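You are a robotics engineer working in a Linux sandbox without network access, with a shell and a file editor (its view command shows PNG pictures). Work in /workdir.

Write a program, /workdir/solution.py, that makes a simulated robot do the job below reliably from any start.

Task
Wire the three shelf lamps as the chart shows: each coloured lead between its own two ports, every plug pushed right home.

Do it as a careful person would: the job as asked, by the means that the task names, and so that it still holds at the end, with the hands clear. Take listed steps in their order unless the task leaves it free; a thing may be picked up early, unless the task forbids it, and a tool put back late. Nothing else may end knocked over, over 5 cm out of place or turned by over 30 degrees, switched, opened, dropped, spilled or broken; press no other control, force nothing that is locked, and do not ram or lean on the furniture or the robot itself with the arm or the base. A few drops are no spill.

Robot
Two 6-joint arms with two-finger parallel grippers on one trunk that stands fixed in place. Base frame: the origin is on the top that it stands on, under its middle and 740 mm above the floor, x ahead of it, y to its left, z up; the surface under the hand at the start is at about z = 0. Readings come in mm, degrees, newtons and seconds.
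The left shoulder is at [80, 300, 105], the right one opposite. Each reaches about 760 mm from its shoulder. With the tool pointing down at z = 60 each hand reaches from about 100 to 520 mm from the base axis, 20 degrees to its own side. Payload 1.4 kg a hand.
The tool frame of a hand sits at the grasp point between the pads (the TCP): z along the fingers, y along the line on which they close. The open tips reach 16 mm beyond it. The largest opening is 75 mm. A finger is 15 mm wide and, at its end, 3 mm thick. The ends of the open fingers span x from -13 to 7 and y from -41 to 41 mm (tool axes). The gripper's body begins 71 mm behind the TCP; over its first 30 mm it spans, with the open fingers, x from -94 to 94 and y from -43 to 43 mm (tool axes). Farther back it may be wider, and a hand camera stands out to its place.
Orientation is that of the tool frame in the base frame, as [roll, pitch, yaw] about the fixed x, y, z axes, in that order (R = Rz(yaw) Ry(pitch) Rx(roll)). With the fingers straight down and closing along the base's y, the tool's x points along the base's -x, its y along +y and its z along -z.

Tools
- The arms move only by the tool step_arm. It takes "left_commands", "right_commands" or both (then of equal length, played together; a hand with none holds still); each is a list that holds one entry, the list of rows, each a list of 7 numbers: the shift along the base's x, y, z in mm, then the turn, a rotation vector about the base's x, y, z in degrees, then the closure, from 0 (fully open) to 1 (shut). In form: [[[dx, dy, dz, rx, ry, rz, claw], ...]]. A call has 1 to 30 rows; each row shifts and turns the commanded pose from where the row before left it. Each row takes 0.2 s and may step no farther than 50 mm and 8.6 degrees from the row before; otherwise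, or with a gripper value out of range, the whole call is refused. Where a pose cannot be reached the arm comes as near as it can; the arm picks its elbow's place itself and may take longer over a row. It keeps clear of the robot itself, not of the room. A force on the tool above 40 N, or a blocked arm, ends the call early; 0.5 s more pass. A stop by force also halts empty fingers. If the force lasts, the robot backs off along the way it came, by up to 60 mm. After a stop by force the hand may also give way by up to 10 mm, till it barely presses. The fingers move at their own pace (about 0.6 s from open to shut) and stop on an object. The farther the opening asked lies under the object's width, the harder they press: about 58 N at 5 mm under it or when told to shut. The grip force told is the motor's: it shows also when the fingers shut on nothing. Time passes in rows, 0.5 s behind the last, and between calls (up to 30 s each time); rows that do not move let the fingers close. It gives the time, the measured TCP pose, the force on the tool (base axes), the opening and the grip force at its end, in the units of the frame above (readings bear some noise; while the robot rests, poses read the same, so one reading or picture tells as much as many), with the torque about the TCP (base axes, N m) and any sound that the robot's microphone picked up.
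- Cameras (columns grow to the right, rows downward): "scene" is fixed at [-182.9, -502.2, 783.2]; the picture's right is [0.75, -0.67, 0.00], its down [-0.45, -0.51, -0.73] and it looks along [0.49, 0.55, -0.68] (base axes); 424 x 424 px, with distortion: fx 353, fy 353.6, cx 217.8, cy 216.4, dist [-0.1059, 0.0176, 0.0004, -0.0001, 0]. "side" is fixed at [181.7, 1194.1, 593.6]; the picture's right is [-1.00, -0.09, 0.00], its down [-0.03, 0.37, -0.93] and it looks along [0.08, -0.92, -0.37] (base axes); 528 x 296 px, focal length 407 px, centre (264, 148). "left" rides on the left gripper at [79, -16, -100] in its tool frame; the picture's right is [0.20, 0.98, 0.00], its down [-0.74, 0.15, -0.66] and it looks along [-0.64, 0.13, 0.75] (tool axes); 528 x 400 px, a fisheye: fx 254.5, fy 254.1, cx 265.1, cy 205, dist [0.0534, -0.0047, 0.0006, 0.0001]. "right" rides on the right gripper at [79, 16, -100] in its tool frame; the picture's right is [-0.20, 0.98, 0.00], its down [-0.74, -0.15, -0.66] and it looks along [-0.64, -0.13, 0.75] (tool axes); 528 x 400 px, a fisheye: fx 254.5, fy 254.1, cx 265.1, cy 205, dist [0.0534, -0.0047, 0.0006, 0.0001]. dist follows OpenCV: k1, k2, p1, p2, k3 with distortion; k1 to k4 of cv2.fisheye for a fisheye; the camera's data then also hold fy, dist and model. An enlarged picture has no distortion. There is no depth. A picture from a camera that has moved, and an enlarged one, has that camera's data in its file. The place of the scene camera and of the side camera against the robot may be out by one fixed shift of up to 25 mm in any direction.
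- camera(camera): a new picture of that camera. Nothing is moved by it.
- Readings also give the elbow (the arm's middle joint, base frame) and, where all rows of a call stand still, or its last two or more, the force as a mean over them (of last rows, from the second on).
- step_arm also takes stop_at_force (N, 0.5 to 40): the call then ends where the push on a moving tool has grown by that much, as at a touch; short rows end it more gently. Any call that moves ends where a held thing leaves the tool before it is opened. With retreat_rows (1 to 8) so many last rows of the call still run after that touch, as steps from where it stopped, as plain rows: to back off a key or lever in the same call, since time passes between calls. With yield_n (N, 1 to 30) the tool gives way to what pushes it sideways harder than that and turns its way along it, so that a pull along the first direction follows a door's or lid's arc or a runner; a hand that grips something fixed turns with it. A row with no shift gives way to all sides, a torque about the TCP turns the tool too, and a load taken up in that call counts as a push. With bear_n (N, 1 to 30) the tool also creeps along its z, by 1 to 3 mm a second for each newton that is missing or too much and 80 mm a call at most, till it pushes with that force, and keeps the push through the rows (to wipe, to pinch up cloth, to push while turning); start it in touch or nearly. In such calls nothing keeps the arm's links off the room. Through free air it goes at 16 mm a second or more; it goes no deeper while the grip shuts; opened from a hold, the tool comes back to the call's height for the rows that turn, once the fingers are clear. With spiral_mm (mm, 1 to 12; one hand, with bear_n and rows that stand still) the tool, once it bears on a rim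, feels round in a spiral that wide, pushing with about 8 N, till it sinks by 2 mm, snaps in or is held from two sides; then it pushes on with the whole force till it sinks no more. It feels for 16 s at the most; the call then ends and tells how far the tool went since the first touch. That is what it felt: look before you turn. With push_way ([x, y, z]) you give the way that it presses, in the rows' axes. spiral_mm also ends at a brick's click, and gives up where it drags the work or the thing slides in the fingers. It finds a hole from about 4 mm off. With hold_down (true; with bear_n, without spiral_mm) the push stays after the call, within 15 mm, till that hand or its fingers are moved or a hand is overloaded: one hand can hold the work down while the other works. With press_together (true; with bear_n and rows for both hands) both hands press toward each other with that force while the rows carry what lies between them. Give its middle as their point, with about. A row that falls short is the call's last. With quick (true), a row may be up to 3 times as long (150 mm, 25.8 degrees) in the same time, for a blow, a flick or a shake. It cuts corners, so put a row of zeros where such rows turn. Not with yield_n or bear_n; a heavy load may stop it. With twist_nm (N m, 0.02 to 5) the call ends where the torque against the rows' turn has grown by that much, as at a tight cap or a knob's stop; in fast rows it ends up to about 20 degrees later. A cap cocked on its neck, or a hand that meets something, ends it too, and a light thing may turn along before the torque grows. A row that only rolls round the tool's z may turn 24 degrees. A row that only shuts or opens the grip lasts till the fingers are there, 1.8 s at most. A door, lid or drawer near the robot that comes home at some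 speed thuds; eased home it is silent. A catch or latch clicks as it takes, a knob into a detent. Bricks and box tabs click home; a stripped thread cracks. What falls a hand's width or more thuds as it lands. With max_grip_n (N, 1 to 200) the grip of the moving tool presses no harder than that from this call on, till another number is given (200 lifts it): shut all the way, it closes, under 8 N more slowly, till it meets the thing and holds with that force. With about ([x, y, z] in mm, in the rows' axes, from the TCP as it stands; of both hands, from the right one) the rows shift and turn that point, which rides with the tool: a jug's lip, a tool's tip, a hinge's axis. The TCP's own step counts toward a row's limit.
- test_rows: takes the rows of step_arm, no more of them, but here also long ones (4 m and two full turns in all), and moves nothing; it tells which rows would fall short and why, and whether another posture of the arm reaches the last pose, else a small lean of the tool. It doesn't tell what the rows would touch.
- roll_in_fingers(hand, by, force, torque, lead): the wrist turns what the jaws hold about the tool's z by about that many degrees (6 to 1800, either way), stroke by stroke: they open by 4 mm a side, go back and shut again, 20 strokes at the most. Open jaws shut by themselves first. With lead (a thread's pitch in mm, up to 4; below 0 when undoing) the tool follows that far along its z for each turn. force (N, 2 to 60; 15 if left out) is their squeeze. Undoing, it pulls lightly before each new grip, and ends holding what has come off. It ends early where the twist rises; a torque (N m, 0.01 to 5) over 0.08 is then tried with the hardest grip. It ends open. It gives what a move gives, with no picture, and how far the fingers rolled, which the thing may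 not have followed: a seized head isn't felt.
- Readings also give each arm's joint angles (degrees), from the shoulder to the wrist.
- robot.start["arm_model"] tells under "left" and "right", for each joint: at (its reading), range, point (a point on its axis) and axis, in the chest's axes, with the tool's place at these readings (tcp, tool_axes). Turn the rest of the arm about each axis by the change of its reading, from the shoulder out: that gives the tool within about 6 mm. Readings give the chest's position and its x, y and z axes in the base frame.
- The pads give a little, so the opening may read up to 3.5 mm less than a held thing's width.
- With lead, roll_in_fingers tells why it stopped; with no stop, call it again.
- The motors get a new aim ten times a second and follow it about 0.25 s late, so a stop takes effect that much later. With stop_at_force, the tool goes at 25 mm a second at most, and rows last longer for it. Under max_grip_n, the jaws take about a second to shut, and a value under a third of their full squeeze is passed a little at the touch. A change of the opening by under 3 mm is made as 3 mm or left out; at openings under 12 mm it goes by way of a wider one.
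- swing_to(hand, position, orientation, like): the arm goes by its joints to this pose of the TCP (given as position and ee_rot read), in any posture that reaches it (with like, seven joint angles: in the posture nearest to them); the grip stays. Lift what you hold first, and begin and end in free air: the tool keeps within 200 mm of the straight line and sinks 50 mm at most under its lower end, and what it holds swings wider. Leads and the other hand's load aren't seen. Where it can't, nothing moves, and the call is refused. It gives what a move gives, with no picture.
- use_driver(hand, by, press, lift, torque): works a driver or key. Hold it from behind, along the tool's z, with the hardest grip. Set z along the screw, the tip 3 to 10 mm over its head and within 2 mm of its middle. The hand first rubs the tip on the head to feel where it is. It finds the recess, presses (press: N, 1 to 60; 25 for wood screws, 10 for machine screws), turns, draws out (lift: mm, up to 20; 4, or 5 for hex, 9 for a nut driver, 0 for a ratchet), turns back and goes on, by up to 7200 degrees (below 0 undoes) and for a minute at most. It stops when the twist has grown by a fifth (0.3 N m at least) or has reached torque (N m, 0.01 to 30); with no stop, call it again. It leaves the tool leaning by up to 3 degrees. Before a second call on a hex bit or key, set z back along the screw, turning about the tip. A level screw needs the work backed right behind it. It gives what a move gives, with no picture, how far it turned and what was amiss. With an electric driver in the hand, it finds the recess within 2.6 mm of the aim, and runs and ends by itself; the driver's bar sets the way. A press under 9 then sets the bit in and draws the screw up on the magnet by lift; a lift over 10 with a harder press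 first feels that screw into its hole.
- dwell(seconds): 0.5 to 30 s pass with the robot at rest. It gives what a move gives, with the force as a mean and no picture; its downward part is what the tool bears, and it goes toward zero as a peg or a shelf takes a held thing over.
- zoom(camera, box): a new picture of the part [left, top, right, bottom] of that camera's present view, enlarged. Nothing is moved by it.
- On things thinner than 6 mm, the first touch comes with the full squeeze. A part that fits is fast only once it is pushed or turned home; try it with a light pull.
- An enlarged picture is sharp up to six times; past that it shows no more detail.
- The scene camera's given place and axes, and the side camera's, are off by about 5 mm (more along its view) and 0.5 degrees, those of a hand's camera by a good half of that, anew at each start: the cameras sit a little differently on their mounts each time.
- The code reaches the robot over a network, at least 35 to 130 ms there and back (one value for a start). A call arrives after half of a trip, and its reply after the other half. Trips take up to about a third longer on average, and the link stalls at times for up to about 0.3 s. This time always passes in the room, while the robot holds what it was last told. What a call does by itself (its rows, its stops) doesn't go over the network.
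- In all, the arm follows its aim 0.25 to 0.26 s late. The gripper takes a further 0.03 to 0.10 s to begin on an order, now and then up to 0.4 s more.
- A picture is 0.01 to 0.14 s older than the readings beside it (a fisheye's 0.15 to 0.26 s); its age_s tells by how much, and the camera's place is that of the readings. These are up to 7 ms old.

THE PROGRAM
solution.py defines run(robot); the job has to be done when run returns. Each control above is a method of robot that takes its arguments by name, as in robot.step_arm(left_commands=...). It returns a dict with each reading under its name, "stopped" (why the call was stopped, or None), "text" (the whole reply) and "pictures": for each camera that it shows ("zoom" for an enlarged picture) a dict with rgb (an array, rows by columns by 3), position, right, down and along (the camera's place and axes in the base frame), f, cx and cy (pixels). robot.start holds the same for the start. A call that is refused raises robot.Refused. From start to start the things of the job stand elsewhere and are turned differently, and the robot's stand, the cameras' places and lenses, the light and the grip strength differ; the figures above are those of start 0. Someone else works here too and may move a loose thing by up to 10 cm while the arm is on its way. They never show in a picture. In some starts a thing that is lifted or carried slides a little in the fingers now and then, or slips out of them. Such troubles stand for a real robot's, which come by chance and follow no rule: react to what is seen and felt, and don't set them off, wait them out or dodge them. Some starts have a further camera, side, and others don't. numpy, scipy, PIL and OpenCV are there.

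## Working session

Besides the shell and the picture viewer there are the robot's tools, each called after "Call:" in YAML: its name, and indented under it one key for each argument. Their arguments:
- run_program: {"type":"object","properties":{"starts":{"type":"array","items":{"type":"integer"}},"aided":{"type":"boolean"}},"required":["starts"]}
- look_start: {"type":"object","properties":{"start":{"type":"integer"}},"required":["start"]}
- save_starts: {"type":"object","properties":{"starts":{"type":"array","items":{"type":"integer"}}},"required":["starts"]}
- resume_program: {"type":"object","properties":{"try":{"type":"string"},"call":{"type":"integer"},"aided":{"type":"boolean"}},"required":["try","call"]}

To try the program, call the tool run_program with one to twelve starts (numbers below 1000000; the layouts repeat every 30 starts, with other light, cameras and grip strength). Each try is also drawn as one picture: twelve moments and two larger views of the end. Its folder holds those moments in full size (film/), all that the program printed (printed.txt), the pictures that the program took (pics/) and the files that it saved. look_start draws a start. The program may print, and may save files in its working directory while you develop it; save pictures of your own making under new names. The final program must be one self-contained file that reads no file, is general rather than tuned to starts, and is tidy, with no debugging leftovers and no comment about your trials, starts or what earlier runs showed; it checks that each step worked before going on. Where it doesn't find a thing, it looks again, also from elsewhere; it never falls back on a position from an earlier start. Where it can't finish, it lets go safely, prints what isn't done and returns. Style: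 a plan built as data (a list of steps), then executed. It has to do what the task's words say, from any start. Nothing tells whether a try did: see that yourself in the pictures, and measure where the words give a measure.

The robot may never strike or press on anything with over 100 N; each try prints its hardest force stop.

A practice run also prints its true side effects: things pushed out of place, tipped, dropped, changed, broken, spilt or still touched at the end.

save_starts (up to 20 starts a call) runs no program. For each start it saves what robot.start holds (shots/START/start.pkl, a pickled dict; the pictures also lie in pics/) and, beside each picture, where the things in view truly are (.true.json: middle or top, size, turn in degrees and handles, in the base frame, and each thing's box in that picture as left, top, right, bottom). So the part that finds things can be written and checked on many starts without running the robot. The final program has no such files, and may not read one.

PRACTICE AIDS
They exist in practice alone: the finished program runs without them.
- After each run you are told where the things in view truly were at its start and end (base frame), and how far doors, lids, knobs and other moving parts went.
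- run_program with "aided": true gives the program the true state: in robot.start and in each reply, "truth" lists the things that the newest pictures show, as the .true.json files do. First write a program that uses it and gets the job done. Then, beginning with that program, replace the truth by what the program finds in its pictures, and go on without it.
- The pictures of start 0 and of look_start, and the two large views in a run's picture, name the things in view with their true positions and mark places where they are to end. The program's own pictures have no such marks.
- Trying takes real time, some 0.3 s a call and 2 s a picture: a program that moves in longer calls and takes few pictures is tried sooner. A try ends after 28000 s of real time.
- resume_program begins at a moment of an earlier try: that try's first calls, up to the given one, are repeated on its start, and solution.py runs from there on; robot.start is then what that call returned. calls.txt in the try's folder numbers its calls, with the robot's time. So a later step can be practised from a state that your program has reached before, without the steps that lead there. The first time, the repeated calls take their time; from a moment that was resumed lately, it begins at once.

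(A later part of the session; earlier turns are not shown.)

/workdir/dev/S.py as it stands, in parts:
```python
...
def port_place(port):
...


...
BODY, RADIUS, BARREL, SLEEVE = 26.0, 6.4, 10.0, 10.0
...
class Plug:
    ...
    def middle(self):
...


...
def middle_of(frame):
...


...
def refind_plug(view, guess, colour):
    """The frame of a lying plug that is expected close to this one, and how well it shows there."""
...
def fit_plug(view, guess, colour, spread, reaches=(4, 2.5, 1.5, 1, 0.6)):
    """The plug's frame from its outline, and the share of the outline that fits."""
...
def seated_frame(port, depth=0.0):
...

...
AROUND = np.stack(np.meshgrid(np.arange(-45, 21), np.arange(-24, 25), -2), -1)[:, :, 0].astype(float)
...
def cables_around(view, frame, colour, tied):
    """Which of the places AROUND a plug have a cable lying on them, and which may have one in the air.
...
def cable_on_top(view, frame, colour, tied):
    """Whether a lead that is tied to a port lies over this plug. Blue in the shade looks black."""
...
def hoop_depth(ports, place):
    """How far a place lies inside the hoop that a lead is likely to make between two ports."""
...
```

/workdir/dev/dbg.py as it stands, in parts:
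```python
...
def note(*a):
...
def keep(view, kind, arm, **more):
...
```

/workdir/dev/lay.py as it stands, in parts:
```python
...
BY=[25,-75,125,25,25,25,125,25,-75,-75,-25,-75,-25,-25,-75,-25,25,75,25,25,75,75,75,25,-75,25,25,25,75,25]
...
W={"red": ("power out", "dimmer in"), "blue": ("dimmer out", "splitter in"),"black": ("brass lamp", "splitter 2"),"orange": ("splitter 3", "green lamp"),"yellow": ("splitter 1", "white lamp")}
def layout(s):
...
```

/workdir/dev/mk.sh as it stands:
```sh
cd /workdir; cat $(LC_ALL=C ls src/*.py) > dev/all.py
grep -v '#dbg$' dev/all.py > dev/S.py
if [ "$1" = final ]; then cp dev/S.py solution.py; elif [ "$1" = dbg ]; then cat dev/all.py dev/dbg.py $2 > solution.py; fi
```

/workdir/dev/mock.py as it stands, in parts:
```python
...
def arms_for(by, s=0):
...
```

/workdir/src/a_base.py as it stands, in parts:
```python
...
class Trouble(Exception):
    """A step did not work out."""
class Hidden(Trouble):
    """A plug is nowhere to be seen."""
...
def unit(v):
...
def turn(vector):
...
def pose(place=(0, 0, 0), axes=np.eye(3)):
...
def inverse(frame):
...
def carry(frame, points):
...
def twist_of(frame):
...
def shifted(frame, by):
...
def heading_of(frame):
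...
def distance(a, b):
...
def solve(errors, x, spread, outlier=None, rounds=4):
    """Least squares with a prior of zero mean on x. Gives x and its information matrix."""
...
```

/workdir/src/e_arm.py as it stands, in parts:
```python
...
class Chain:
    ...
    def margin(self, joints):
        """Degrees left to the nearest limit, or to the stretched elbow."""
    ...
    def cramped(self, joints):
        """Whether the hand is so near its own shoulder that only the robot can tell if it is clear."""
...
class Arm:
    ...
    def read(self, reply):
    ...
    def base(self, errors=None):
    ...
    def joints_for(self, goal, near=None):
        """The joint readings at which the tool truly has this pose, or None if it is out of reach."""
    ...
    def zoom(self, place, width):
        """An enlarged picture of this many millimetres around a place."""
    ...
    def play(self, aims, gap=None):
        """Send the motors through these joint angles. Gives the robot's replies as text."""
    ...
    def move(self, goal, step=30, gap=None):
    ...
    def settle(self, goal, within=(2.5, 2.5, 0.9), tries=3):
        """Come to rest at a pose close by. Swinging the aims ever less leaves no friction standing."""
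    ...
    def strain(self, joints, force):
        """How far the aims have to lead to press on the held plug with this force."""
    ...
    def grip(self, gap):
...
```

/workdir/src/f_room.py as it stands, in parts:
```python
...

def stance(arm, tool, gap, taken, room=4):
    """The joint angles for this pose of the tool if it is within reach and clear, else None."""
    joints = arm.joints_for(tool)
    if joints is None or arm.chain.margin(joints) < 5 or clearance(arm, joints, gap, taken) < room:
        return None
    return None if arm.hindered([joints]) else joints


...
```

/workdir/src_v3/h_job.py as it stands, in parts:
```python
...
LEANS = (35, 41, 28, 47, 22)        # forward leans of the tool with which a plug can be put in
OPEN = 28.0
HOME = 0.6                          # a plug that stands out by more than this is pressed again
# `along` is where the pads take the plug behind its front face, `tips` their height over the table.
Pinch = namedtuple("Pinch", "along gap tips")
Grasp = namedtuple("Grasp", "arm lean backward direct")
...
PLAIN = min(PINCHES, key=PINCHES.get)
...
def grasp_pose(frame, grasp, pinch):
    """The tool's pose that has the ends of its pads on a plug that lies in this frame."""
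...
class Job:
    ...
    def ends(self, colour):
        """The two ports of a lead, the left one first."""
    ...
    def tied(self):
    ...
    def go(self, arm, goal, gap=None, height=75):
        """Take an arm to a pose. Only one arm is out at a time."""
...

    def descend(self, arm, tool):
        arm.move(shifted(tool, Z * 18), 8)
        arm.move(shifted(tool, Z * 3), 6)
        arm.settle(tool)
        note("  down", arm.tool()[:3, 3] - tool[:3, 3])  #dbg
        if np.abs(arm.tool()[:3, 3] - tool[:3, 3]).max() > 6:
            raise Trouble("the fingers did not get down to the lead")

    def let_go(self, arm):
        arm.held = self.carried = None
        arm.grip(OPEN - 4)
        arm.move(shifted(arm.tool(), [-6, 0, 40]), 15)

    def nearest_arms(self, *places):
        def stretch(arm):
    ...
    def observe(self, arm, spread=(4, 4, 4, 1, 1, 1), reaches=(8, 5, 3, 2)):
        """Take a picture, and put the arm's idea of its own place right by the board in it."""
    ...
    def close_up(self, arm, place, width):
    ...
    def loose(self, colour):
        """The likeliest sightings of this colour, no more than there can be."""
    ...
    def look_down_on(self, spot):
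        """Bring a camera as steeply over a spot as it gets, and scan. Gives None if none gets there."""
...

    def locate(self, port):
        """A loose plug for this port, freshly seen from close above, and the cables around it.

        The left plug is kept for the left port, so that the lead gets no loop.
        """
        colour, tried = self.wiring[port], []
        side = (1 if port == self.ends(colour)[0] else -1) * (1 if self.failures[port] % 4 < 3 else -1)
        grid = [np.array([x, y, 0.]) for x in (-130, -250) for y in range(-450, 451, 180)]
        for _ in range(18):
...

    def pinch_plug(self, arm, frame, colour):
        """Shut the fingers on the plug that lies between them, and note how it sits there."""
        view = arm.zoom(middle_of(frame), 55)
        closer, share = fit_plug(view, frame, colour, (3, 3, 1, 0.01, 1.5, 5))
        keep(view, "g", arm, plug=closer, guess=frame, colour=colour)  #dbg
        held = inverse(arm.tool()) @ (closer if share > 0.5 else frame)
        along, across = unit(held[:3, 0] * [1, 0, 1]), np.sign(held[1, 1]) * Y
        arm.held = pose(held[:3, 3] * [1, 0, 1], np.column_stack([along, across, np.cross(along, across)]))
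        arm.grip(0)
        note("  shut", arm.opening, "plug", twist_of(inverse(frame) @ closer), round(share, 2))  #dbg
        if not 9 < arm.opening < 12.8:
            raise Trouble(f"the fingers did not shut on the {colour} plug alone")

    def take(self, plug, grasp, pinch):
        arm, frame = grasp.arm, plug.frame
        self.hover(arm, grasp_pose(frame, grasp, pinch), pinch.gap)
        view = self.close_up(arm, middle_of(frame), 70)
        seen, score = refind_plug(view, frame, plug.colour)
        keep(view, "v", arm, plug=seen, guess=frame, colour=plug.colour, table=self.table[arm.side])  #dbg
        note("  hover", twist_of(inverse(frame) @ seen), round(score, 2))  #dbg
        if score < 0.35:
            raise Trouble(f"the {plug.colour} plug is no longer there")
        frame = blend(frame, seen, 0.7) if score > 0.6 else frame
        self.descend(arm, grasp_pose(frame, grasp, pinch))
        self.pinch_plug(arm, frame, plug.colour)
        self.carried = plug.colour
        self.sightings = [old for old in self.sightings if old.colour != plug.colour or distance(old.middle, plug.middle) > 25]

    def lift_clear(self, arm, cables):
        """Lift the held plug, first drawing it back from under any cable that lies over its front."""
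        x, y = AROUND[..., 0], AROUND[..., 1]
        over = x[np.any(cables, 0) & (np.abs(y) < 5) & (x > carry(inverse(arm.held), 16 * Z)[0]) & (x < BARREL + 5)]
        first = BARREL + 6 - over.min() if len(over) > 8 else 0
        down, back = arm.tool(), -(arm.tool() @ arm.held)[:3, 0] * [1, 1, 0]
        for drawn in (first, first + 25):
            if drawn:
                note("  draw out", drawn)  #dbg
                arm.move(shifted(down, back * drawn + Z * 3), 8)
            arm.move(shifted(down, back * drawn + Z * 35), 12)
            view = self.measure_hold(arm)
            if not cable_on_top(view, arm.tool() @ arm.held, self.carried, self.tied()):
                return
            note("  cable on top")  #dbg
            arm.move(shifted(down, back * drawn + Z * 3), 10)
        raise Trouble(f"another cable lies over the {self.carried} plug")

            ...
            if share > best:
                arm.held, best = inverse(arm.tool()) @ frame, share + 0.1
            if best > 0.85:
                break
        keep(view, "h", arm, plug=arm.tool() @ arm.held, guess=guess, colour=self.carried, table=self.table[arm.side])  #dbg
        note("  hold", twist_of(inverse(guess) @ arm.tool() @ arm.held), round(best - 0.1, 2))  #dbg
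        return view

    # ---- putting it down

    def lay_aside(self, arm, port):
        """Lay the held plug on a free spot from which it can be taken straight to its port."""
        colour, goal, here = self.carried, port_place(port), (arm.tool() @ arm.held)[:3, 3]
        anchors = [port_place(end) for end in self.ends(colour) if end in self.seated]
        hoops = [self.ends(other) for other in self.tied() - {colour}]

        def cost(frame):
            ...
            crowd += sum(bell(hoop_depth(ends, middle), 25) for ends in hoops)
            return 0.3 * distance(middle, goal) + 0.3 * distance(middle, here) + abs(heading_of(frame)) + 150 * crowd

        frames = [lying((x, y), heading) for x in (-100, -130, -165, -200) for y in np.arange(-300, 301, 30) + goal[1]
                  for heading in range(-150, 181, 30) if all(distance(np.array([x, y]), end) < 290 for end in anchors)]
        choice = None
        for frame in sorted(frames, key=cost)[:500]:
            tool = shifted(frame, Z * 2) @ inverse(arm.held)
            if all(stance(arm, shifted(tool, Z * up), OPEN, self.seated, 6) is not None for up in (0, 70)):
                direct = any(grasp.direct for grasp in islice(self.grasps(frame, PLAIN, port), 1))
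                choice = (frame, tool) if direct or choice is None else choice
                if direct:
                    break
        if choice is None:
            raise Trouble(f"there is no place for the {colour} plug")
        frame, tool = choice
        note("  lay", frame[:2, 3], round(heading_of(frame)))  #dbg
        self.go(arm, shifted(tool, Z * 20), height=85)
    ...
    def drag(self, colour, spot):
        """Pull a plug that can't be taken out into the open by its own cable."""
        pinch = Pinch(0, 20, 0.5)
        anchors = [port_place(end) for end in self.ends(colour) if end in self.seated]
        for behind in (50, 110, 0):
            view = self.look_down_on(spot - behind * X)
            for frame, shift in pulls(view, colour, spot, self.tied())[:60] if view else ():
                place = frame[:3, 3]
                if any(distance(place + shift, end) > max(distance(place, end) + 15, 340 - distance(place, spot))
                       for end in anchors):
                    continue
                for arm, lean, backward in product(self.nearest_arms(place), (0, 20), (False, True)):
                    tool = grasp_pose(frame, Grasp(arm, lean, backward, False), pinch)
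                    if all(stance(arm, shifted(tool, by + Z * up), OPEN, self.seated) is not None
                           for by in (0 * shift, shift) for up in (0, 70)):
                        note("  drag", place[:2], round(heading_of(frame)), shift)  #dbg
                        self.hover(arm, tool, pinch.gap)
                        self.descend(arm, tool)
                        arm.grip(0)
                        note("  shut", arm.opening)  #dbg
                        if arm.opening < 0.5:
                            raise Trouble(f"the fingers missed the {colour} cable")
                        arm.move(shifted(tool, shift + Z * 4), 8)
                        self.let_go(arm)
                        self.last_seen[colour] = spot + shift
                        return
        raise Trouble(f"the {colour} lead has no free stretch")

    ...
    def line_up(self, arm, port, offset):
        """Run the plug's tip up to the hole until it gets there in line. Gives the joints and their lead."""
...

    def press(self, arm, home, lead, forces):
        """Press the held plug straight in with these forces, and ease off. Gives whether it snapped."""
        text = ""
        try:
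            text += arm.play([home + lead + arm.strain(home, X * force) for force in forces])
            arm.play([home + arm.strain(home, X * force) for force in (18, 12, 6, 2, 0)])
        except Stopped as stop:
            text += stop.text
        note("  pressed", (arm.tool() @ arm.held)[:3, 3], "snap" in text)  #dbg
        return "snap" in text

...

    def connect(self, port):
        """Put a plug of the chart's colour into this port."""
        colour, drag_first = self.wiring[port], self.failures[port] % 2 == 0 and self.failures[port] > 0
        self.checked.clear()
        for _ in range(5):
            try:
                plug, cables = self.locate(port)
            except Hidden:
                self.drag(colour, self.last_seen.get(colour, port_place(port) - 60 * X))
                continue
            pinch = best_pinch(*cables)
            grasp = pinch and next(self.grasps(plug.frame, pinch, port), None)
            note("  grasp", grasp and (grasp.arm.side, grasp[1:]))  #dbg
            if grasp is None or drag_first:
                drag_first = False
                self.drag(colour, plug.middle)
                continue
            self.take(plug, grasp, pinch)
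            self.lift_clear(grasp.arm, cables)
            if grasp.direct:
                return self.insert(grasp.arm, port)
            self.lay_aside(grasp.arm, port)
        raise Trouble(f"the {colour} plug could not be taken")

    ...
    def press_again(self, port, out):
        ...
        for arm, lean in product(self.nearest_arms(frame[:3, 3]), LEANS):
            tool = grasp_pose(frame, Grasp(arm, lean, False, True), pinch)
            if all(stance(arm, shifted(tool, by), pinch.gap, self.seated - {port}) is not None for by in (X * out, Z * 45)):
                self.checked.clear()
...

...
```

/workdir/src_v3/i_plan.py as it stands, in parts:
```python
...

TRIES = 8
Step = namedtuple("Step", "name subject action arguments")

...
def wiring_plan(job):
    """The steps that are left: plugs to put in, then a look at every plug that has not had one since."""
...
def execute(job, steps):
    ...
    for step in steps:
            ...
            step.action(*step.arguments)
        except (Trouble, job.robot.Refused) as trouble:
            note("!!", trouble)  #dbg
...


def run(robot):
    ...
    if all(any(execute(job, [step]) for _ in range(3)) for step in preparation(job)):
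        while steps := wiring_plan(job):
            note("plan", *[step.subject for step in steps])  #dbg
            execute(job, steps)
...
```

```bash
cd /workdir; python - <<'E'
def sub(f,a,b,n=1):
    s=open(f).read(); assert s.count(a)>=1,(f,a); open(f,'w').write(s.replace(a,b) if n==0 else s.replace(a,b,n))
def between(f,a,b,new):
    s=open(f).read(); i=s.index(a); j=s.index(b,i); open(f,'w').write(s[:i]+new+s[j:])
A,Ar,R,J,P='src/a_base.py','src/e_arm.py','src/f_room.py','src/h_job.py','src/i_plan.py'
sub(R,'def stance(arm, tool, gap, taken, room=4):','def stance(arm, tool, gap, taken, room=4, margin=3.5):')
sub(R,'arm.chain.margin(joints) < 5 or','arm.chain.margin(joints) < margin or')
sub(J,'''        arm.grip(OPEN - 4)
        arm.move(shifted(arm.tool(), [-6, 0, 40]), 15)
''','''        arm.grip(OPEN - 4)
        tool = arm.tool()
        arm.move(shifted(tool, [-6 if tool[0, 3] > -60 else 0, 0, 40]), 15)
''')
between(J,'    def locate(self, port):','    def pinch_plug(','''    def inspect(self, plug):
        """Look at a plug from close above. Gives it as it lies now and the cables around it, or None."""
        view = self.look_down_on(plug.middle)
        if view is None:
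            return None
        plug = min((other for other in view.plugs if other.colour == plug.colour and distance(other.middle, plug.middle) < 30),
                   key=lambda other: distance(other.middle, plug.middle), default=plug)
        close = self.close_up(self.active, plug.middle, 100)
        frame, score = refind_plug(close, plug.frame, plug.colour)
        cables = cables_around(close, frame, plug.colour, self.tied())
        keep(close, "t", self.active, plug=frame, guess=plug.frame, colour=plug.colour, cables=cables, tied=self.tied(), table=self.table[self.active.side])  #dbg
        note("  top", frame[:2, 3], round(heading_of(frame)), round(score, 2), cables[0].sum(), cables[1].sum())  #dbg
        if score > 0.55:
            plug.frame = frame
            return plug, cables
        self.sightings = [other for other in self.sightings if other is not plug]
        self.last_seen[plug.colour] = plug.middle
        return None

    def locate(self, port):
        """A loose plug for this port, freshly seen from close above, and the cables around it.

        The left plug is kept for the left port, so that the lead gets no loop.
        """
        colour, missed = self.wiring[port], []
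        side = (1 if port == self.ends(colour)[0] else -1) * (1 if self.failures[port] % 4 < 3 else -1)
        grid = [np.array([x, y, 0.]) for x in (-120, -240) for y in range(-450, 451, 150)]
        for _ in range(len(grid) + 4):
            known = [plug for plug in self.loose(colour) if sum(distance(plug.middle, old) < 15 for old in missed) < 2]
            if known:
                plug = max(known, key=lambda plug: side * plug.middle[1])
                if found := self.inspect(plug):
                    return found
                missed.append(plug.middle)
            elif grid:
                grid.sort(key=lambda spot: distance(spot, self.last_seen.get(colour, port_place(port))))
                self.look_down_on(grid.pop(0))
        raise Hidden(f"no loose {colour} plug was found")

    def fits(self, arm, held, port, room=2, margin=2, bend=0):
        """Whether this arm, with its elbow bent so far, can put a plug that it holds like this into the port."""
        stances = (stance(arm, seated_frame(port, depth) @ inverse(held), OPEN, self.seated, room, margin)
                   for depth in (0, -30))
        return all(joints is not None and joints[2] > bend for joints in stances)

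    def grasps(self, frame, pinch, port):
        """The ways to take a plug that lies like this, those that lead straight to the port first."""
        arms = self.nearest_arms(frame[:3, 3], port_place(port))
        direct = [(Grasp(arm, lean, False, True), bend) for bend in (55, 40) for leans in (LEANS[:3], LEANS[3:])
                  for arm in arms for lean in leans]
        others = [(Grasp(arm, lean, backward, False), 0) for arm in arms for lean in (20, 0, 35, -20, -35)
                  for backward in (False, True)]
        for grasp, bend in direct + others:
            tool = grasp_pose(frame, grasp, pinch)
            if (not grasp.direct or self.fits(grasp.arm, inverse(tool) @ frame, port, 4, 8, bend)) and all(
                    stance(grasp.arm, shifted(tool, Z * up), pinch.gap, self.seated) is not None for up in (0, 70)):
                yield grasp

''')
between(J,'    def pinch_plug(','    def take(','''    def pinch_plug(self, grasp, pinch, frame, colour):
        """Bring the open fingers down round a plug, shut them, and note how it sits there."""
        arm = grasp.arm
        for again in (False, True):
            self.descend(arm, grasp_pose(frame, grasp, pinch), 3 if again else 18)
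            view = arm.zoom(middle_of(frame), 55)
            closer, share = fit_plug(view, frame, colour, (3, 3, 1, 0.01, 1.5, 5))
            keep(view, "g", arm, plug=closer, guess=frame, colour=colour)  #dbg
            note("  between", twist_of(inverse(frame) @ closer), round(share, 2))  #dbg
            frame = closer if share > 0.5 else frame
            off = carry(inverse(frame), arm.tool()[:3, 3]) - carry(inverse(frame), grasp_pose(frame, grasp, pinch)[:3, 3])
            if abs(off[0]) < 3.5 or share < 0.7:
                break
        held = inverse(arm.tool()) @ frame
        along, across = unit(held[:3, 0] * [1, 0, 1]), np.sign(held[1, 1]) * Y
        arm.held = pose(held[:3, 3] * [1, 0, 1], np.column_stack([along, across, np.cross(along, across)]))
        arm.grip(0)
        note("  shut", arm.opening)  #dbg
        if not 9 < arm.opening < 12.8:
            raise Trouble(f"the fingers did not shut on the {colour} plug alone")

''')
sub(J,'''        self.descend(arm, grasp_pose(frame, grasp, pinch))
        self.pinch_plug(arm, frame, plug.colour)
''','''        self.pinch_plug(grasp, pinch, frame, plug.colour)
''')
sub(J,'''    def descend(self, arm, tool):
        arm.move(shifted(tool, Z * 18), 8)
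        arm.move(shifted(tool, Z * 3), 6)
        arm.settle(tool)
''','''    def descend(self, arm, tool, height=18):
        arm.move(shifted(tool, Z * height), 8)
        if height > 3:
            arm.move(shifted(tool, Z * 3), 6)
        with suppress(Short):
            arm.settle(tool)
''')
between(J,'    def lift_clear(','    # ---- putting it down','''    def lift_clear(self, arm, cables, anyway):
        """Lift the held plug, first drawing it back from under any cable that lies over its front."""
        x, y = AROUND[..., 0], AROUND[..., 1]
        over = x[np.any(cables, 0) & (np.abs(y) < 5) & (x > carry(inverse(arm.held), 16 * Z)[0]) & (x < BARREL + 5)]
        first = BARREL + 6 - over.min() if len(over) > 8 else 0
        down, back = arm.tool(), -(arm.tool() @ arm.held)[:3, 0] * [1, 1, 0]
        for drawn in (first, first + 25):
            if drawn:
                note("  draw out", drawn)  #dbg
                with suppress(Short):
                    arm.move(shifted(down, back * drawn + Z * 3), 8)
            low = shifted(down, (arm.tool() - down)[:3, 3] * [1, 1, 0] + Z * 3)
            arm.move(shifted(low, Z * 32), 12)
            view = self.measure_hold(arm)
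            if not cable_on_top(view, arm.tool() @ arm.held, self.carried, self.tied()) or anyway and drawn > first:
                return
            note("  cable on top")  #dbg
            with suppress(Short):
                arm.move(low, 10)
        raise Trouble(f"another cable lies over the {self.carried} plug")

    def measure_hold(self, arm):
        """Put right how the plug sits in the fingers, where it may have slid. Gives the picture."""
        if arm.opening < 8:
            raise Trouble(f"the {self.carried} plug slipped out")
        guess = arm.tool() @ arm.held
        view, best = self.close_up(arm, middle_of(guess), 55), 0.5
        for slide, sink, tilt in ((0, 0, 0), (-5, 0, 0), (5, 0, 0), (0, -3, 0), (0, 0, 10), (0, 0, -10)):
            start = guess @ pose((slide - BODY / 2, 0, sink), turn(Y * tilt)) @ pose(X * BODY / 2)
            frame, share = fit_plug(view, start, self.carried, (2, 0.5, 2, 0.01, 3, 1.2))
            share -= 0.01 * np.linalg.norm(twist_of(inverse(guess) @ frame))
            if share > best:
                arm.held, best = inverse(arm.tool()) @ frame, share + 0.1
            if best > 0.75:
                break
        keep(view, "h", arm, plug=arm.tool() @ arm.held, guess=guess, colour=self.carried, table=self.table[arm.side])  #dbg
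        note("  hold", twist_of(inverse(guess) @ arm.tool() @ arm.held), round(best - 0.1, 2))  #dbg
        return view

''')
sub(J,'''            if all(stance(arm, shifted(tool, Z * up), OPEN, self.seated, 6) is not None for up in (0, 70)):
                direct''','''            joints = arm.joints_for(tool)
            if joints is not None and not arm.chain.cramped(joints) and all(
                    stance(arm, shifted(tool, Z * up), OPEN, self.seated, 6) is not None for up in (0, 70)):
                direct''')
between(J,'    def press(self','    def connect(','''    def press(self, arm, home, lead, forces, rock=0):
        """Press the held plug in with these forces, rocking it by so many degrees, and ease off.

        Gives whether it snapped.
        """
        slopes, text = arm.chain.slopes(home, carry(arm.held, X * BARREL / 2))[1], ""
        tilts = [turn(X * 45 * k) @ Y * rock * (1 < k < len(forces) - 1) for k in range(len(forces))]
        try:
            text += arm.play([home + lead + arm.strain(home, X * force)
                              + np.linalg.solve(slopes, np.r_[0, 0, 0, tilt @ arm.base()[:3, :3]])
                              for force, tilt in zip(forces, tilts)])
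            arm.play([home + arm.strain(home, X * force) for force in (18, 12, 6, 2, 0)])
        except Stopped as stop:
            text += stop.text
        note("  pressed", (arm.tool() @ arm.held)[:3, 3], "snap" in text, rock, max(forces))  #dbg
        return "snap" in text

    def push_in(self, arm, port, offset):
        """One try at the hole. Gives whether the plug snapped home."""
        end, lead = self.line_up(arm, port, offset)
        home = arm.joints_for(seated_frame(port, -2) @ pose(offset) @ inverse(arm.held), end)
        if home is None:
            raise Trouble(f"the {arm.side} arm can't reach {port}")
        snapped = "snap" in arm.play(list(np.linspace(end, home, 8)[1:] + lead) + [
            home + lead / 2 + arm.strain(home, X * force) for force in np.linspace(1, 8, 6)])
        note("  touch", (arm.tool() @ arm.held)[:3, 3] - port_place(port))  #dbg
        for forces, rock, entered in PRESSES:
            snapped |= self.press(arm, home, lead / 2, forces, rock)
            if snapped or (arm.tool() @ arm.held)[0, 3] < entered:
                break
        return snapped

    def insert(self, arm, port):
        """Carry the held plug to its port, close along the board where the hoops are low, and put it in.

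        Gives False if it has come to sit in the fingers so that the hand can't do that.
        """
        tool = arm.tool()
        ahead = shifted(tool, [max(0, -80 - tool[0, 3]), 0, 90 - tool[2, 3]])
        if any(hoop_depth(self.ends(other), tool[:3, 3]) > -30 for other in self.tied() - {self.carried}):
            if stance(arm, ahead, OPEN, self.seated, 10) is not None:
                self.go(arm, ahead, height=90)
        front = seated_frame(port, -BARREL - 14)
        self.go(arm, front @ inverse(arm.held), height=90)
        for offset in np.array(((0, 0, 0), (0, 0, 0), (0, 0, -2), (0, 0, 2), (0, 2, 0), (0, -2, 0)), float):
            arm.bias = np.zeros(6)
            arm.move(front @ inverse(arm.held), 6)
            self.observe(arm)
            self.measure_hold(arm)
            if not self.fits(arm, arm.held, port, 1):
                return False
            if self.push_in(arm, port, offset):
                self.seated.add(port)
                self.let_go(arm)
                return True
        raise Trouble(f"the {self.carried} plug did not go into {port}")

''')
sub(J,'''            self.lift_clear(grasp.arm, cables)
            if grasp.direct:
                return self.insert(grasp.arm, port)
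            self.lay_aside''','''            self.lift_clear(grasp.arm, cables, anyway=self.failures[port] > 0)
            if grasp.direct and self.fits(grasp.arm, grasp.arm.held, port) and self.insert(grasp.arm, port):
                return
            self.lay_aside''')
sub(J,'''            tool = grasp_pose(frame, Grasp(arm, lean, False, True), pinch)
            if all(stance(arm, shifted(tool, by), pinch.gap, self.seated - {port})''','''            grasp = Grasp(arm, lean, False, True)
            tool = grasp_pose(frame, grasp, pinch)
            if all(stance(arm, shifted(tool, by), pinch.gap, self.seated - {port})''')
sub(J,'''                self.descend(arm, tool)
                self.pinch_plug(arm, frame, self.wiring[port])
                home = arm.joints_for(shifted(arm.tool(), X * max(0, out - 2)), arm.joints)
                self.press(arm, arm.joints if home is None else home, 0, (2, 5, 8, 11, 14, 17, 20, 22, 24, 24))
''','''                self.pinch_plug(grasp, pinch, frame, self.wiring[port])
                home = arm.joints_for(shifted(arm.tool(), X * max(0, out - 2)), arm.joints)
                self.press(arm, arm.joints if home is None else home, 0, (2, 5, 8, 11, 14, 17, 20, 23, 26, 28, 29))
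''')
sub(J,'''# `along` is''','''# The forces of each press, how far it rocks the plug, and how deep that must have got for the next one.
PRESSES = (((11, 14, 17, 20, 22, 24), 0, -6.5), ((8, 15, 20, 22, *[25] * 14), 5, -2.5),
           ((8, 14, 20, 25, 28, 30, 32), 0, 0))
# `along` is''')
sub(P,'''        while steps := wiring_plan(job):
''','''        while (steps := wiring_plan(job)) and max(arm.time for arm in job.arms) < TIME_LIMIT:
''')
sub(P,'TRIES = 8\n','TRIES, TIME_LIMIT = 8, 4000\n')
sub(P,'except (Trouble, job.robot.Refused) as trouble:','except (Trouble, job.robot.Refused) as trouble:')
E
cat >> dev/dbg.py <<'E'
TIME_LIMIT = 1300
_trace = trace
def trace(arm, L):
    _trace(arm, L)
    if L['time'] > 1450: note('CAP'); raise SystemExit
E
sh dev/mk.sh; python dev/undef.py dev/S.py; cd dev; cat > t31.py <<'E'
from mock import *
from lay import layout,BY,W
import time
class Rb(R):
    n=0
    def test_rows(s,**k): Rb.n+=1; return dict(text='every row is in reach')
out=Counter()
for s in range(30):
    job=Job.__new__(Job); job.arms=arms_for(BY[s]); job.active=None; job.seated=set()
    for a in job.arms: a.robot=Rb()
    line=[]
    for c,d in layout(s).items():
        for f,port in zip(sorted(d.get('plugs',[]),key=lambda f:-f[1,3]),W[c]):
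            g=next(job.grasps(f,PLAIN,port),None)
            k='none' if g is None else f"{g.arm.side[0]}{g.lean}{'' if g.direct else '*'}"
            j=g and g.arm.joints_for(grasp_pose(f,g,PLAIN))
            line.append(c[:3]+':'+k+('c' if g and g.arm.chain.cramped(j) else '')); out[k[1:]]+=1
    print(s,' '.join(line))
print(out,Rb.n)
E
time python t31.py
```

```text
unused local hue colour_maps
unused local values likeness
unused local seen likeness
unused local share stand_out
unused local other clearance
unused local anchors lay_aside
unused local slopes press
unused top {'run', '_'}
long lines 14 lines 1724
0 red:l35 red:l35 blu:l35c blu:l35c yel:r35 yel:r35c bla:l35 bla:r35 ora:r35 ora:r35
1 red:l35 red:l35 blu:l35c blu:r35 yel:r35 yel:r35 bla:l35 bla:r35 ora:r35 ora:r35
2 red:l35c red:l35 blu:l35 blu:l35 yel:l35 yel:r35c bla:l35 bla:r35 ora:l35 ora:r35
3 red:l35 red:l35 blu:l35c blu:l35c yel:r35c yel:r35 bla:r35 bla:r35 ora:r35 ora:r35
4 red:l35c red:l35c blu:l35 blu:l35c yel:r35c yel:r35c bla:l35 bla:r35 ora:r41 ora:r35
5 red:l35 red:l35 blu:l35 blu:l35 yel:r35 yel:r35c bla:l35 bla:r35c ora:r35 ora:r35
6 red:l35c red:l35 blu:l35 blu:l35 yel:l35 yel:r35 bla:l35 bla:r35 ora:l35 ora:r35
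7 red:l35 red:l35 blu:l35 blu:l35c yel:r35 yel:r35c bla:l35 bla:r35 ora:r35 ora:r35
8 red:l35 red:l35 blu:l35c blu:l35 yel:r35c yel:r35c bla:r35c bla:r35c ora:r35 ora:r35
9 red:l35 red:l35 blu:l35 blu:r35 yel:r35c yel:r35c bla:l35 bla:r35 ora:r35 ora:r35
10 red:l35 red:l35 blu:l35c blu:l35 yel:r35 yel:r35 bla:l35 bla:r35c ora:r35 ora:r35
11 red:l35 red:l35 blu:l35c blu:r35 yel:r35 yel:r35 bla:l35 bla:r35 ora:r35 ora:r35
12 red:l35c red:l35 blu:l35 blu:l35 yel:r35c yel:r35c bla:l35 bla:r35c ora:r35 ora:r35
13 red:l35 red:l35 blu:l35c blu:l35c yel:r35c yel:r35 bla:l35 bla:r35c ora:r35 ora:r35
14 red:l35 red:l35 blu:l35 blu:r35 yel:r35c yel:r35 bla:l35 bla:r35 ora:r35 ora:r35
15 red:l35 red:l35 blu:l35 blu:l35 yel:r35 yel:r35 bla:l35 bla:r35 ora:r35 ora:r35
16 red:l35 red:l35 blu:l35c blu:l35c yel:r35 yel:r35 bla:l35 bla:r35 ora:r35 ora:r35
17 red:l35 red:l35c blu:l35c blu:l35c yel:r35c yel:r35 bla:l35 bla:r35 ora:l35 ora:r35
18 red:l35 red:l35 blu:l35 blu:l35c yel:r35 yel:r35 bla:l35 bla:r35c ora:l35 ora:r35
19 red:l35c red:l35 blu:l35 blu:l35 yel:r35 yel:r35c bla:l35 bla:r35 ora:r35 ora:r35
20 red:l35 red:l35 blu:l35 blu:l35 yel:r35c yel:r35c bla:l35 bla:r35 ora:r35 ora:r35
21 red:l35c red:l35 blu:l35c blu:l35 yel:r35c yel:r35c bla:l35 bla:r35 ora:l35 ora:r0*
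22 red:l35c red:l35c blu:l35 blu:l35c yel:l35 yel:r35c bla:l35 bla:r35 ora:r35 ora:r35
23 red:l35 red:l35 blu:l35c blu:l35c yel:r35 yel:r35c bla:l35 bla:r35 ora:r35 ora:r35
24 red:l35 red:l35 blu:l35c blu:r35 yel:r35 yel:r35 bla:r35c bla:r35c ora:r35 ora:r35
25 red:l35 red:l35 blu:l35c blu:l35c yel:r35c yel:r35c bla:l35 bla:r35 ora:r35 ora:r35
26 red:l35 red:l35 blu:l35c blu:l35c yel:r35 yel:r35 bla:l35 bla:r35c ora:r35 ora:r35
27 red:l35 red:l35 blu:l35 blu:l35 yel:r35 yel:r35c bla:l35 bla:r35c ora:r35 ora:r35
28 red:l35 red:l35 blu:l35c blu:l35 yel:r35c yel:r35 bla:l35 bla:r35 ora:r35 ora:r35
29 red:l35c red:l35c blu:l35 blu:l35c yel:r35 yel:r35 bla:l35 bla:r35 ora:r35 ora:r35
Counter({'35': 298, '41': 1, '0*': 1}) 88
real	0m20.529s
user	0m15.573s
sys	0m0.219s
```

```bash
cd /workdir; sh dev/mk.sh dbg
```

```text
(no output)
```

Call:
run_program:
  starts: [0,1,7,11,21,25]
  aided: true

```text
start 0: the program ran to its end; ended at 863 s after 528 calls; force stops 0; side effects: none; picture: runs/025_start0/film.png
truly, at the start (base frame, mm): red lead middle [256.0, 151.0, 3.0]; red barrel plug middle [349.0, 230.0, 7.0], turned -71.0 degrees; red barrel plug middle [378.0, 145.0, 7.0], turned -71.0 degrees; blue lead middle [191.0, 348.0, 3.0]; blue barrel plug middle [313.0, 355.0, 7.0], turned -109.0 degrees; blue barrel plug middle [284.0, 269.0, 7.0], turned -109.0 degrees; yellow lead middle [240.0, -303.0, 3.0]; yellow barrel plug middle [362.0, -291.0, 7.0], turned -106.0 degrees; yellow barrel plug middle [337.0, -378.0, 7.0], turned -106.0 degrees; black lead middle [187.0, 9.0, 4.0]; black barrel plug middle [309.0, -5.0, 7.0], turned -116.0 degrees; black barrel plug middle [267.0, -83.0, 7.0], turned -118.0 degrees; orange lead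 middle [273.0, -13.0, 3.0]; orange barrel plug middle [389.0, 28.0, 7.0], turned -93.0 degrees; orange barrel plug middle [385.0, -62.0, 7.0], turned -93.0 degrees; wiring chart middle [633.0, -34.0, 178.0], turned -92.0 degrees
truly, at the end (base frame, mm): red lead middle [330.0, 270.0, 21.0]; red barrel plug middle [427.0, 360.0, 34.0], turned -90.0 degrees; red barrel plug middle [427.0, 267.0, 34.0], turned -90.0 degrees; blue lead middle [349.0, 147.0, 24.0]; blue barrel plug middle [427.0, 25.0, 34.0], turned -91.0 degrees; blue barrel plug middle [427.0, 223.0, 33.0], turned -89.0 degrees; yellow lead middle [320.0, -106.0, 16.0]; yellow barrel plug middle [427.0, -15.0, 34.0], turned -90.0 degrees; yellow barrel plug middle [427.0, -200.0, 34.0], turned -90.0 degrees; black lead middle [324.0, 26.0, 26.0]; black barrel plug middle [427.0, -55.0, 34.0], turned 90.0 degrees; black barrel plug middle [427.0, 125.0, 34.0], turned -90.0 degrees; orange lead middle [325.0, -203.0, 15.0]; orange barrel plug middle [427.0, -95.0, 34.0], turned -90.0 degrees; orange barrel plug middle [427.0, -315.0, 34.0], turned -90.0 degrees
Could not put a blue plug into splitter in: the left arm fell short.
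Could not put a yellow plug into splitter 1: the fingers missed the yellow cable.
All ten plugs are in their ports and right home.

start 1: the program ran to its end; ended at 773 s after 449 calls; force stops 0; side effects: none; picture: runs/025_start1/film.png
truly, at the start (base frame, mm): red lead middle [243.0, 54.0, 3.0]; red barrel plug middle [342.0, 126.0, 7.0], turned -75.0 degrees; red barrel plug middle [364.0, 39.0, 7.0], turned -75.0 degrees; blue lead middle [159.0, 139.0, 3.0]; blue barrel plug middle [234.0, 236.0, 7.0], turned -59.0 degrees; blue barrel plug middle [280.0, 159.0, 7.0], turned -59.0 degrees; yellow lead middle [270.0, -404.0, 3.0]; yellow barrel plug middle [382.0, -354.0, 7.0], turned -88.0 degrees; yellow barrel plug middle [386.0, -444.0, 7.0], turned -88.0 degrees; black lead middle [234.0, -129.0, 4.0]; black barrel plug middle [351.0, -92.0, 6.0], turned -94.0 degrees; black barrel plug middle [345.0, -182.0, 6.0], turned -94.0 degrees; orange lead middle [222.0, -61.0, 3.0]; orange barrel plug middle [344.0, -45.0, 7.0], turned -104.0 degrees; orange barrel plug middle [322.0, -132.0, 7.0], turned -104.0 degrees; wiring chart middle [643.0, -82.0, 178.0], turned -86.0 degrees
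truly, at the end (base frame, mm): red lead middle [315.0, 214.0, 16.0]; red barrel plug middle [427.0, 260.0, 34.0], turned -90.0 degrees; red barrel plug middle [427.0, 167.0, 34.0], turned -90.0 degrees; blue lead middle [321.0, 23.0, 17.0]; blue barrel plug middle [427.0, 123.0, 34.0], turned -90.0 degrees; blue barrel plug middle [427.0, -75.0, 34.0], turned -90.0 degrees; yellow lead middle [337.0, -257.0, 13.0]; yellow barrel plug middle [427.0, -115.0, 34.0], turned -90.0 degrees; yellow barrel plug middle [394.0, -443.0, 7.0], turned -153.0 degrees; black lead middle [357.0, -104.0, 24.0]; black barrel plug middle [427.0, 25.0, 34.0], turned 91.0 degrees; black barrel plug middle [427.0, -155.0, 34.0], turned 88.0 degrees; orange lead middle [336.0, -277.0, 19.0]; orange barrel plug middle [427.0, -195.0, 34.0], turned -91.0 degrees; orange barrel plug middle [427.0, -415.0, 34.0], turned -91.0 degrees; wiring chart middle [643.0, -82.0, 178.0], turned -86.0 degrees
Could not put a yellow plug into white lamp: the yellow lead has no free stretch.
Could not put a yellow plug into white lamp: the yellow lead has no free stretch.
Could not put a yellow plug into white lamp: the yellow lead has no free stretch.
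Could not put a yellow plug into white lamp: the yellow lead has no free stretch.
Could not put a yellow plug into white lamp: the yellow lead has no free stretch.
Could not put a yellow plug into white lamp: the yellow lead has no free stretch.
Could not put a yellow plug into white lamp: the yellow lead has no free stretch.
Could not put a yellow plug into white lamp: the yellow lead has no free stretch.
Not done: white lamp.

start 7: the program ran to its end; ended at 704 s after 411 calls; force stops 0; side effects: none; picture: runs/025_start7/film.png
truly, at the start (base frame, mm): red lead middle [267.0, 184.0, 3.0]; red barrel plug middle [389.0, 196.0, 7.0], turned -106.0 degrees; red barrel plug middle [365.0, 110.0, 7.0], turned -106.0 degrees; blue lead middle [259.0, 377.0, 3.0]; blue barrel plug middle [379.0, 357.0, 7.0], turned -121.0 degrees; blue barrel plug middle [333.0, 280.0, 7.0], turned -121.0 degrees; yellow lead middle [201.0, -150.0, 3.0]; yellow barrel plug middle [322.0, -129.0, 7.0], turned -102.0 degrees; yellow barrel plug middle [303.0, -217.0, 7.0], turned -102.0 degrees; black lead middle [161.0, -36.0, 3.0]; black barrel plug middle [272.0, 16.0, 7.0], turned -86.0 degrees; black barrel plug middle [278.0, -73.0, 7.0], turned -86.0 degrees; orange lead middle [259.0, -29.0, 5.0]; orange barrel plug middle [371.0, 13.0, 7.0], turned -91.0 degrees; orange barrel plug middle [370.0, -77.0, 7.0], turned -91.0 degrees; wiring chart middle [634.0, 37.0, 178.0], turned -93.0 degrees
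truly, at the end (base frame, mm): red lead middle [315.0, 305.0, 16.0]; red barrel plug middle [427.0, 360.0, 34.0], turned -90.0 degrees; red barrel plug middle [427.0, 267.0, 34.0], turned -90.0 degrees; blue lead middle [323.0, 134.0, 16.0]; blue barrel plug middle [426.0, 223.0, 34.0], turned -91.0 degrees; blue barrel plug middle [427.0, 25.0, 34.0], turned -91.0 degrees; yellow lead middle [320.0, -104.0, 17.0]; yellow barrel plug middle [427.0, -15.0, 34.0], turned -90.0 degrees; yellow barrel plug middle [427.0, -200.0, 34.0], turned -91.0 degrees; black lead middle [319.0, 35.0, 17.0]; black barrel plug middle [427.0, 125.0, 34.0], turned -89.0 degrees; black barrel plug middle [427.0, -55.0, 34.0], turned -90.0 degrees; orange lead middle [325.0, -193.0, 18.0]; orange barrel plug middle [426.0, -95.0, 34.0], turned -90.0 degrees; orange barrel plug middle [426.0, -314.0, 34.0], turned -93.0 degrees
All ten plugs are in their ports and right home.

start 11: the program ran to its end; ended at 1125 s after 611 calls; force stops 0; side effects: none; picture: runs/025_start11/film.png
truly, at the start (base frame, mm): red lead middle [213.0, 120.0, 3.0]; red barrel plug middle [333.0, 97.0, 6.0], turned -125.0 degrees; red barrel plug middle [285.0, 20.0, 7.0], turned -119.0 degrees; blue lead middle [155.0, 119.0, 5.0]; blue barrel plug middle [253.0, 189.0, 7.0], turned -74.0 degrees; blue barrel plug middle [276.0, 113.0, 7.0], turned -75.0 degrees; yellow lead middle [254.0, -357.0, 3.0]; yellow barrel plug middle [373.0, -386.0, 7.0], turned -125.0 degrees; yellow barrel plug middle [321.0, -459.0, 7.0], turned -125.0 degrees; black lead middle [178.0, -97.0, 3.0]; black barrel plug middle [294.0, -58.0, 7.0], turned -93.0 degrees; black barrel plug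 middle [290.0, -148.0, 7.0], turned -93.0 degrees; orange lead middle [271.0, -12.0, 5.0]; orange barrel plug middle [389.0, 16.0, 7.0], turned -100.0 degrees; orange barrel plug middle [374.0, -72.0, 7.0], turned -100.0 degrees; wiring chart middle [652.0, -34.0, 178.0], turned -91.0 degrees
truly, at the end (base frame, mm): red lead middle [340.0, 165.0, 30.0]; red barrel plug middle [427.0, 260.0, 34.0], turned -90.0 degrees; red barrel plug middle [427.0, 167.0, 34.0], turned -89.0 degrees; blue lead middle [344.0, 42.0, 32.0]; blue barrel plug middle [426.0, -75.0, 34.0], turned 90.0 degrees; blue barrel plug middle [427.0, 123.0, 34.0], turned -90.0 degrees; yellow lead middle [326.0, -226.0, 19.0]; yellow barrel plug middle [427.0, -115.0, 34.0], turned -90.0 degrees; yellow barrel plug middle [427.0, -300.0, 34.0], turned -90.0 degrees; black lead middle [320.0, -64.0, 15.0]; black barrel plug middle [427.0, 25.0, 34.0], turned -90.0 degrees; black barrel plug middle [427.0, -155.0, 34.0], turned -90.0 degrees; orange lead middle [330.0, -287.0, 16.0]; orange barrel plug middle [427.0, -195.0, 34.0], turned -90.0 degrees; orange barrel plug middle [427.0, -415.0, 34.0], turned -91.0 degrees
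Could not put a blue plug into dimmer out: the fingers missed the blue cable.
Could not put a blue plug into dimmer out: the fingers missed the blue cable.
Could not put a blue plug into dimmer out: the blue plug could not be taken.
All ten plugs are in their ports and right home.

start 21: the program ran to its end; ended at 1011 s after 558 calls; force stops 0; side effects: none; picture: runs/025_start21/film.png
truly, at the start (base frame, mm): red lead middle [245.0, 189.0, 4.0]; red barrel plug middle [329.0, 270.0, 6.0], turned -67.0 degrees; red barrel plug middle [371.0, 193.0, 7.0], turned -72.0 degrees; blue lead middle [223.0, 255.0, 3.0]; blue barrel plug middle [326.0, 321.0, 7.0], turned -79.0 degrees; blue barrel plug middle [343.0, 233.0, 7.0], turned -80.0 degrees; yellow lead middle [202.0, -225.0, 3.0]; yellow barrel plug middle [314.0, -174.0, 7.0], turned -87.0 degrees; yellow barrel plug middle [318.0, -264.0, 7.0], turned -87.0 degrees; black lead middle [206.0, -54.0, 3.0]; black barrel plug middle [327.0, -32.0, 7.0], turned -101.0 degrees; black barrel plug middle [309.0, -121.0, 7.0], turned -101.0 degrees; orange lead middle [234.0, 179.0, 6.0]; orange barrel plug middle [366.0, 119.0, 6.0], turned -122.0 degrees; orange barrel plug middle [250.0, 73.0, 7.0], turned -139.0 degrees; wiring chart middle [638.0, 73.0, 178.0], turned -91.0 degrees
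truly, at the end (base frame, mm): red lead middle [318.0, 342.0, 16.0]; red barrel plug middle [427.0, 410.0, 34.0], turned -89.0 degrees; red barrel plug middle [427.0, 317.0, 34.0], turned -89.0 degrees; blue lead middle [321.0, 174.0, 18.0]; blue barrel plug middle [427.0, 273.0, 35.0], turned -90.0 degrees; blue barrel plug middle [427.0, 75.0, 34.0], turned -91.0 degrees; yellow lead middle [320.0, -58.0, 17.0]; yellow barrel plug middle [427.0, 35.0, 34.0], turned -90.0 degrees; yellow barrel plug middle [427.0, -150.0, 34.0], turned -90.0 degrees; black lead middle [319.0, 84.0, 16.0]; black barrel plug middle [427.0, 175.0, 34.0], turned -90.0 degrees; black barrel plug middle [427.0, -5.0, 34.0], turned -90.0 degrees; orange lead middle [393.0, -135.0, 47.0]; orange barrel plug middle [426.0, -265.0, 34.0], turned -91.0 degrees; orange barrel plug middle [427.0, -45.0, 34.0], turned -90.0 degrees; wiring chart middle [638.0, 73.0, 178.0], turned -91.0 degrees
Could not put a orange plug into splitter 3: the left arm fell short.
Could not put a orange plug into splitter 3: the left arm fell short.
Could not check dimmer out: the fingers did not get down to the lead.
All ten plugs are in their ports and right home.

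start 25: the program ran to its end; ended at 962 s after 500 calls; force stops 1, the hardest at 40 N; side effects: none; picture: runs/025_start25/film.png
truly, at the start (base frame, mm): red lead middle [218.0, 63.0, 3.0]; red barrel plug middle [335.0, 100.0, 7.0], turned -94.0 degrees; red barrel plug middle [329.0, 10.0, 7.0], turned -94.0 degrees; blue lead middle [199.0, 268.0, 3.0]; blue barrel plug middle [321.0, 258.0, 7.0], turned -116.0 degrees; blue barrel plug middle [281.0, 177.0, 7.0], turned -116.0 degrees; yellow lead middle [217.0, -311.0, 3.0]; yellow barrel plug middle [314.0, -237.0, 7.0], turned -74.0 degrees; yellow barrel plug middle [338.0, -323.0, 7.0], turned -74.0 degrees; black lead middle [266.0, -165.0, 3.0]; black barrel plug middle [380.0, -120.0, 7.0], turned -90.0 degrees; black barrel plug middle [380.0, -210.0, 7.0], turned -90.0 degrees; orange lead middle [241.0, 19.0, 4.0]; orange barrel plug middle [358.0, 55.0, 7.0], turned -94.0 degrees; orange barrel plug middle [352.0, -35.0, 7.0], turned -94.0 degrees; wiring chart middle [640.0, 8.0, 178.0], turned -92.0 degrees
truly, at the end (base frame, mm): red lead middle [314.0, 311.0, 17.0]; red barrel plug middle [427.0, 360.0, 34.0], turned -89.0 degrees; red barrel plug middle [427.0, 267.0, 34.0], turned -90.0 degrees; blue lead middle [321.0, 124.0, 16.0]; blue barrel plug middle [427.0, 223.0, 34.0], turned -90.0 degrees; blue barrel plug middle [427.0, 25.0, 34.0], turned -90.0 degrees; yellow lead middle [327.0, -131.0, 20.0]; yellow barrel plug middle [426.0, -15.0, 35.0], turned -90.0 degrees; yellow barrel plug middle [427.0, -200.0, 34.0], turned -90.0 degrees; black lead middle [359.0, -5.0, 22.0]; black barrel plug middle [406.0, -4.0, 7.0], turned -69.0 degrees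; black barrel plug middle [427.0, 124.0, 34.0], turned -88.0 degrees; orange lead middle [330.0, -185.0, 18.0]; orange barrel plug middle [427.0, -95.0, 34.0], turned -91.0 degrees; orange barrel plug middle [427.0, -315.0, 34.0], turned -91.0 degrees
Could not put a black plug into splitter 2: the fingers missed the black cable.
Could not put a black plug into splitter 2: the fingers missed the black cable.
Could not put a black plug into splitter 2: the fingers missed the black cable.
Could not put a black plug into splitter 2: the fingers missed the black cable.
Could not put a black plug into splitter 2: the black lead has no free stretch.
Could not put a black plug into splitter 2: the black lead has no free stretch.
Could not put a black plug into splitter 2: the black lead has no free stretch.
Could not put a black plug into splitter 2: the black lead has no free stretch.
Not done: splitter 2.
```

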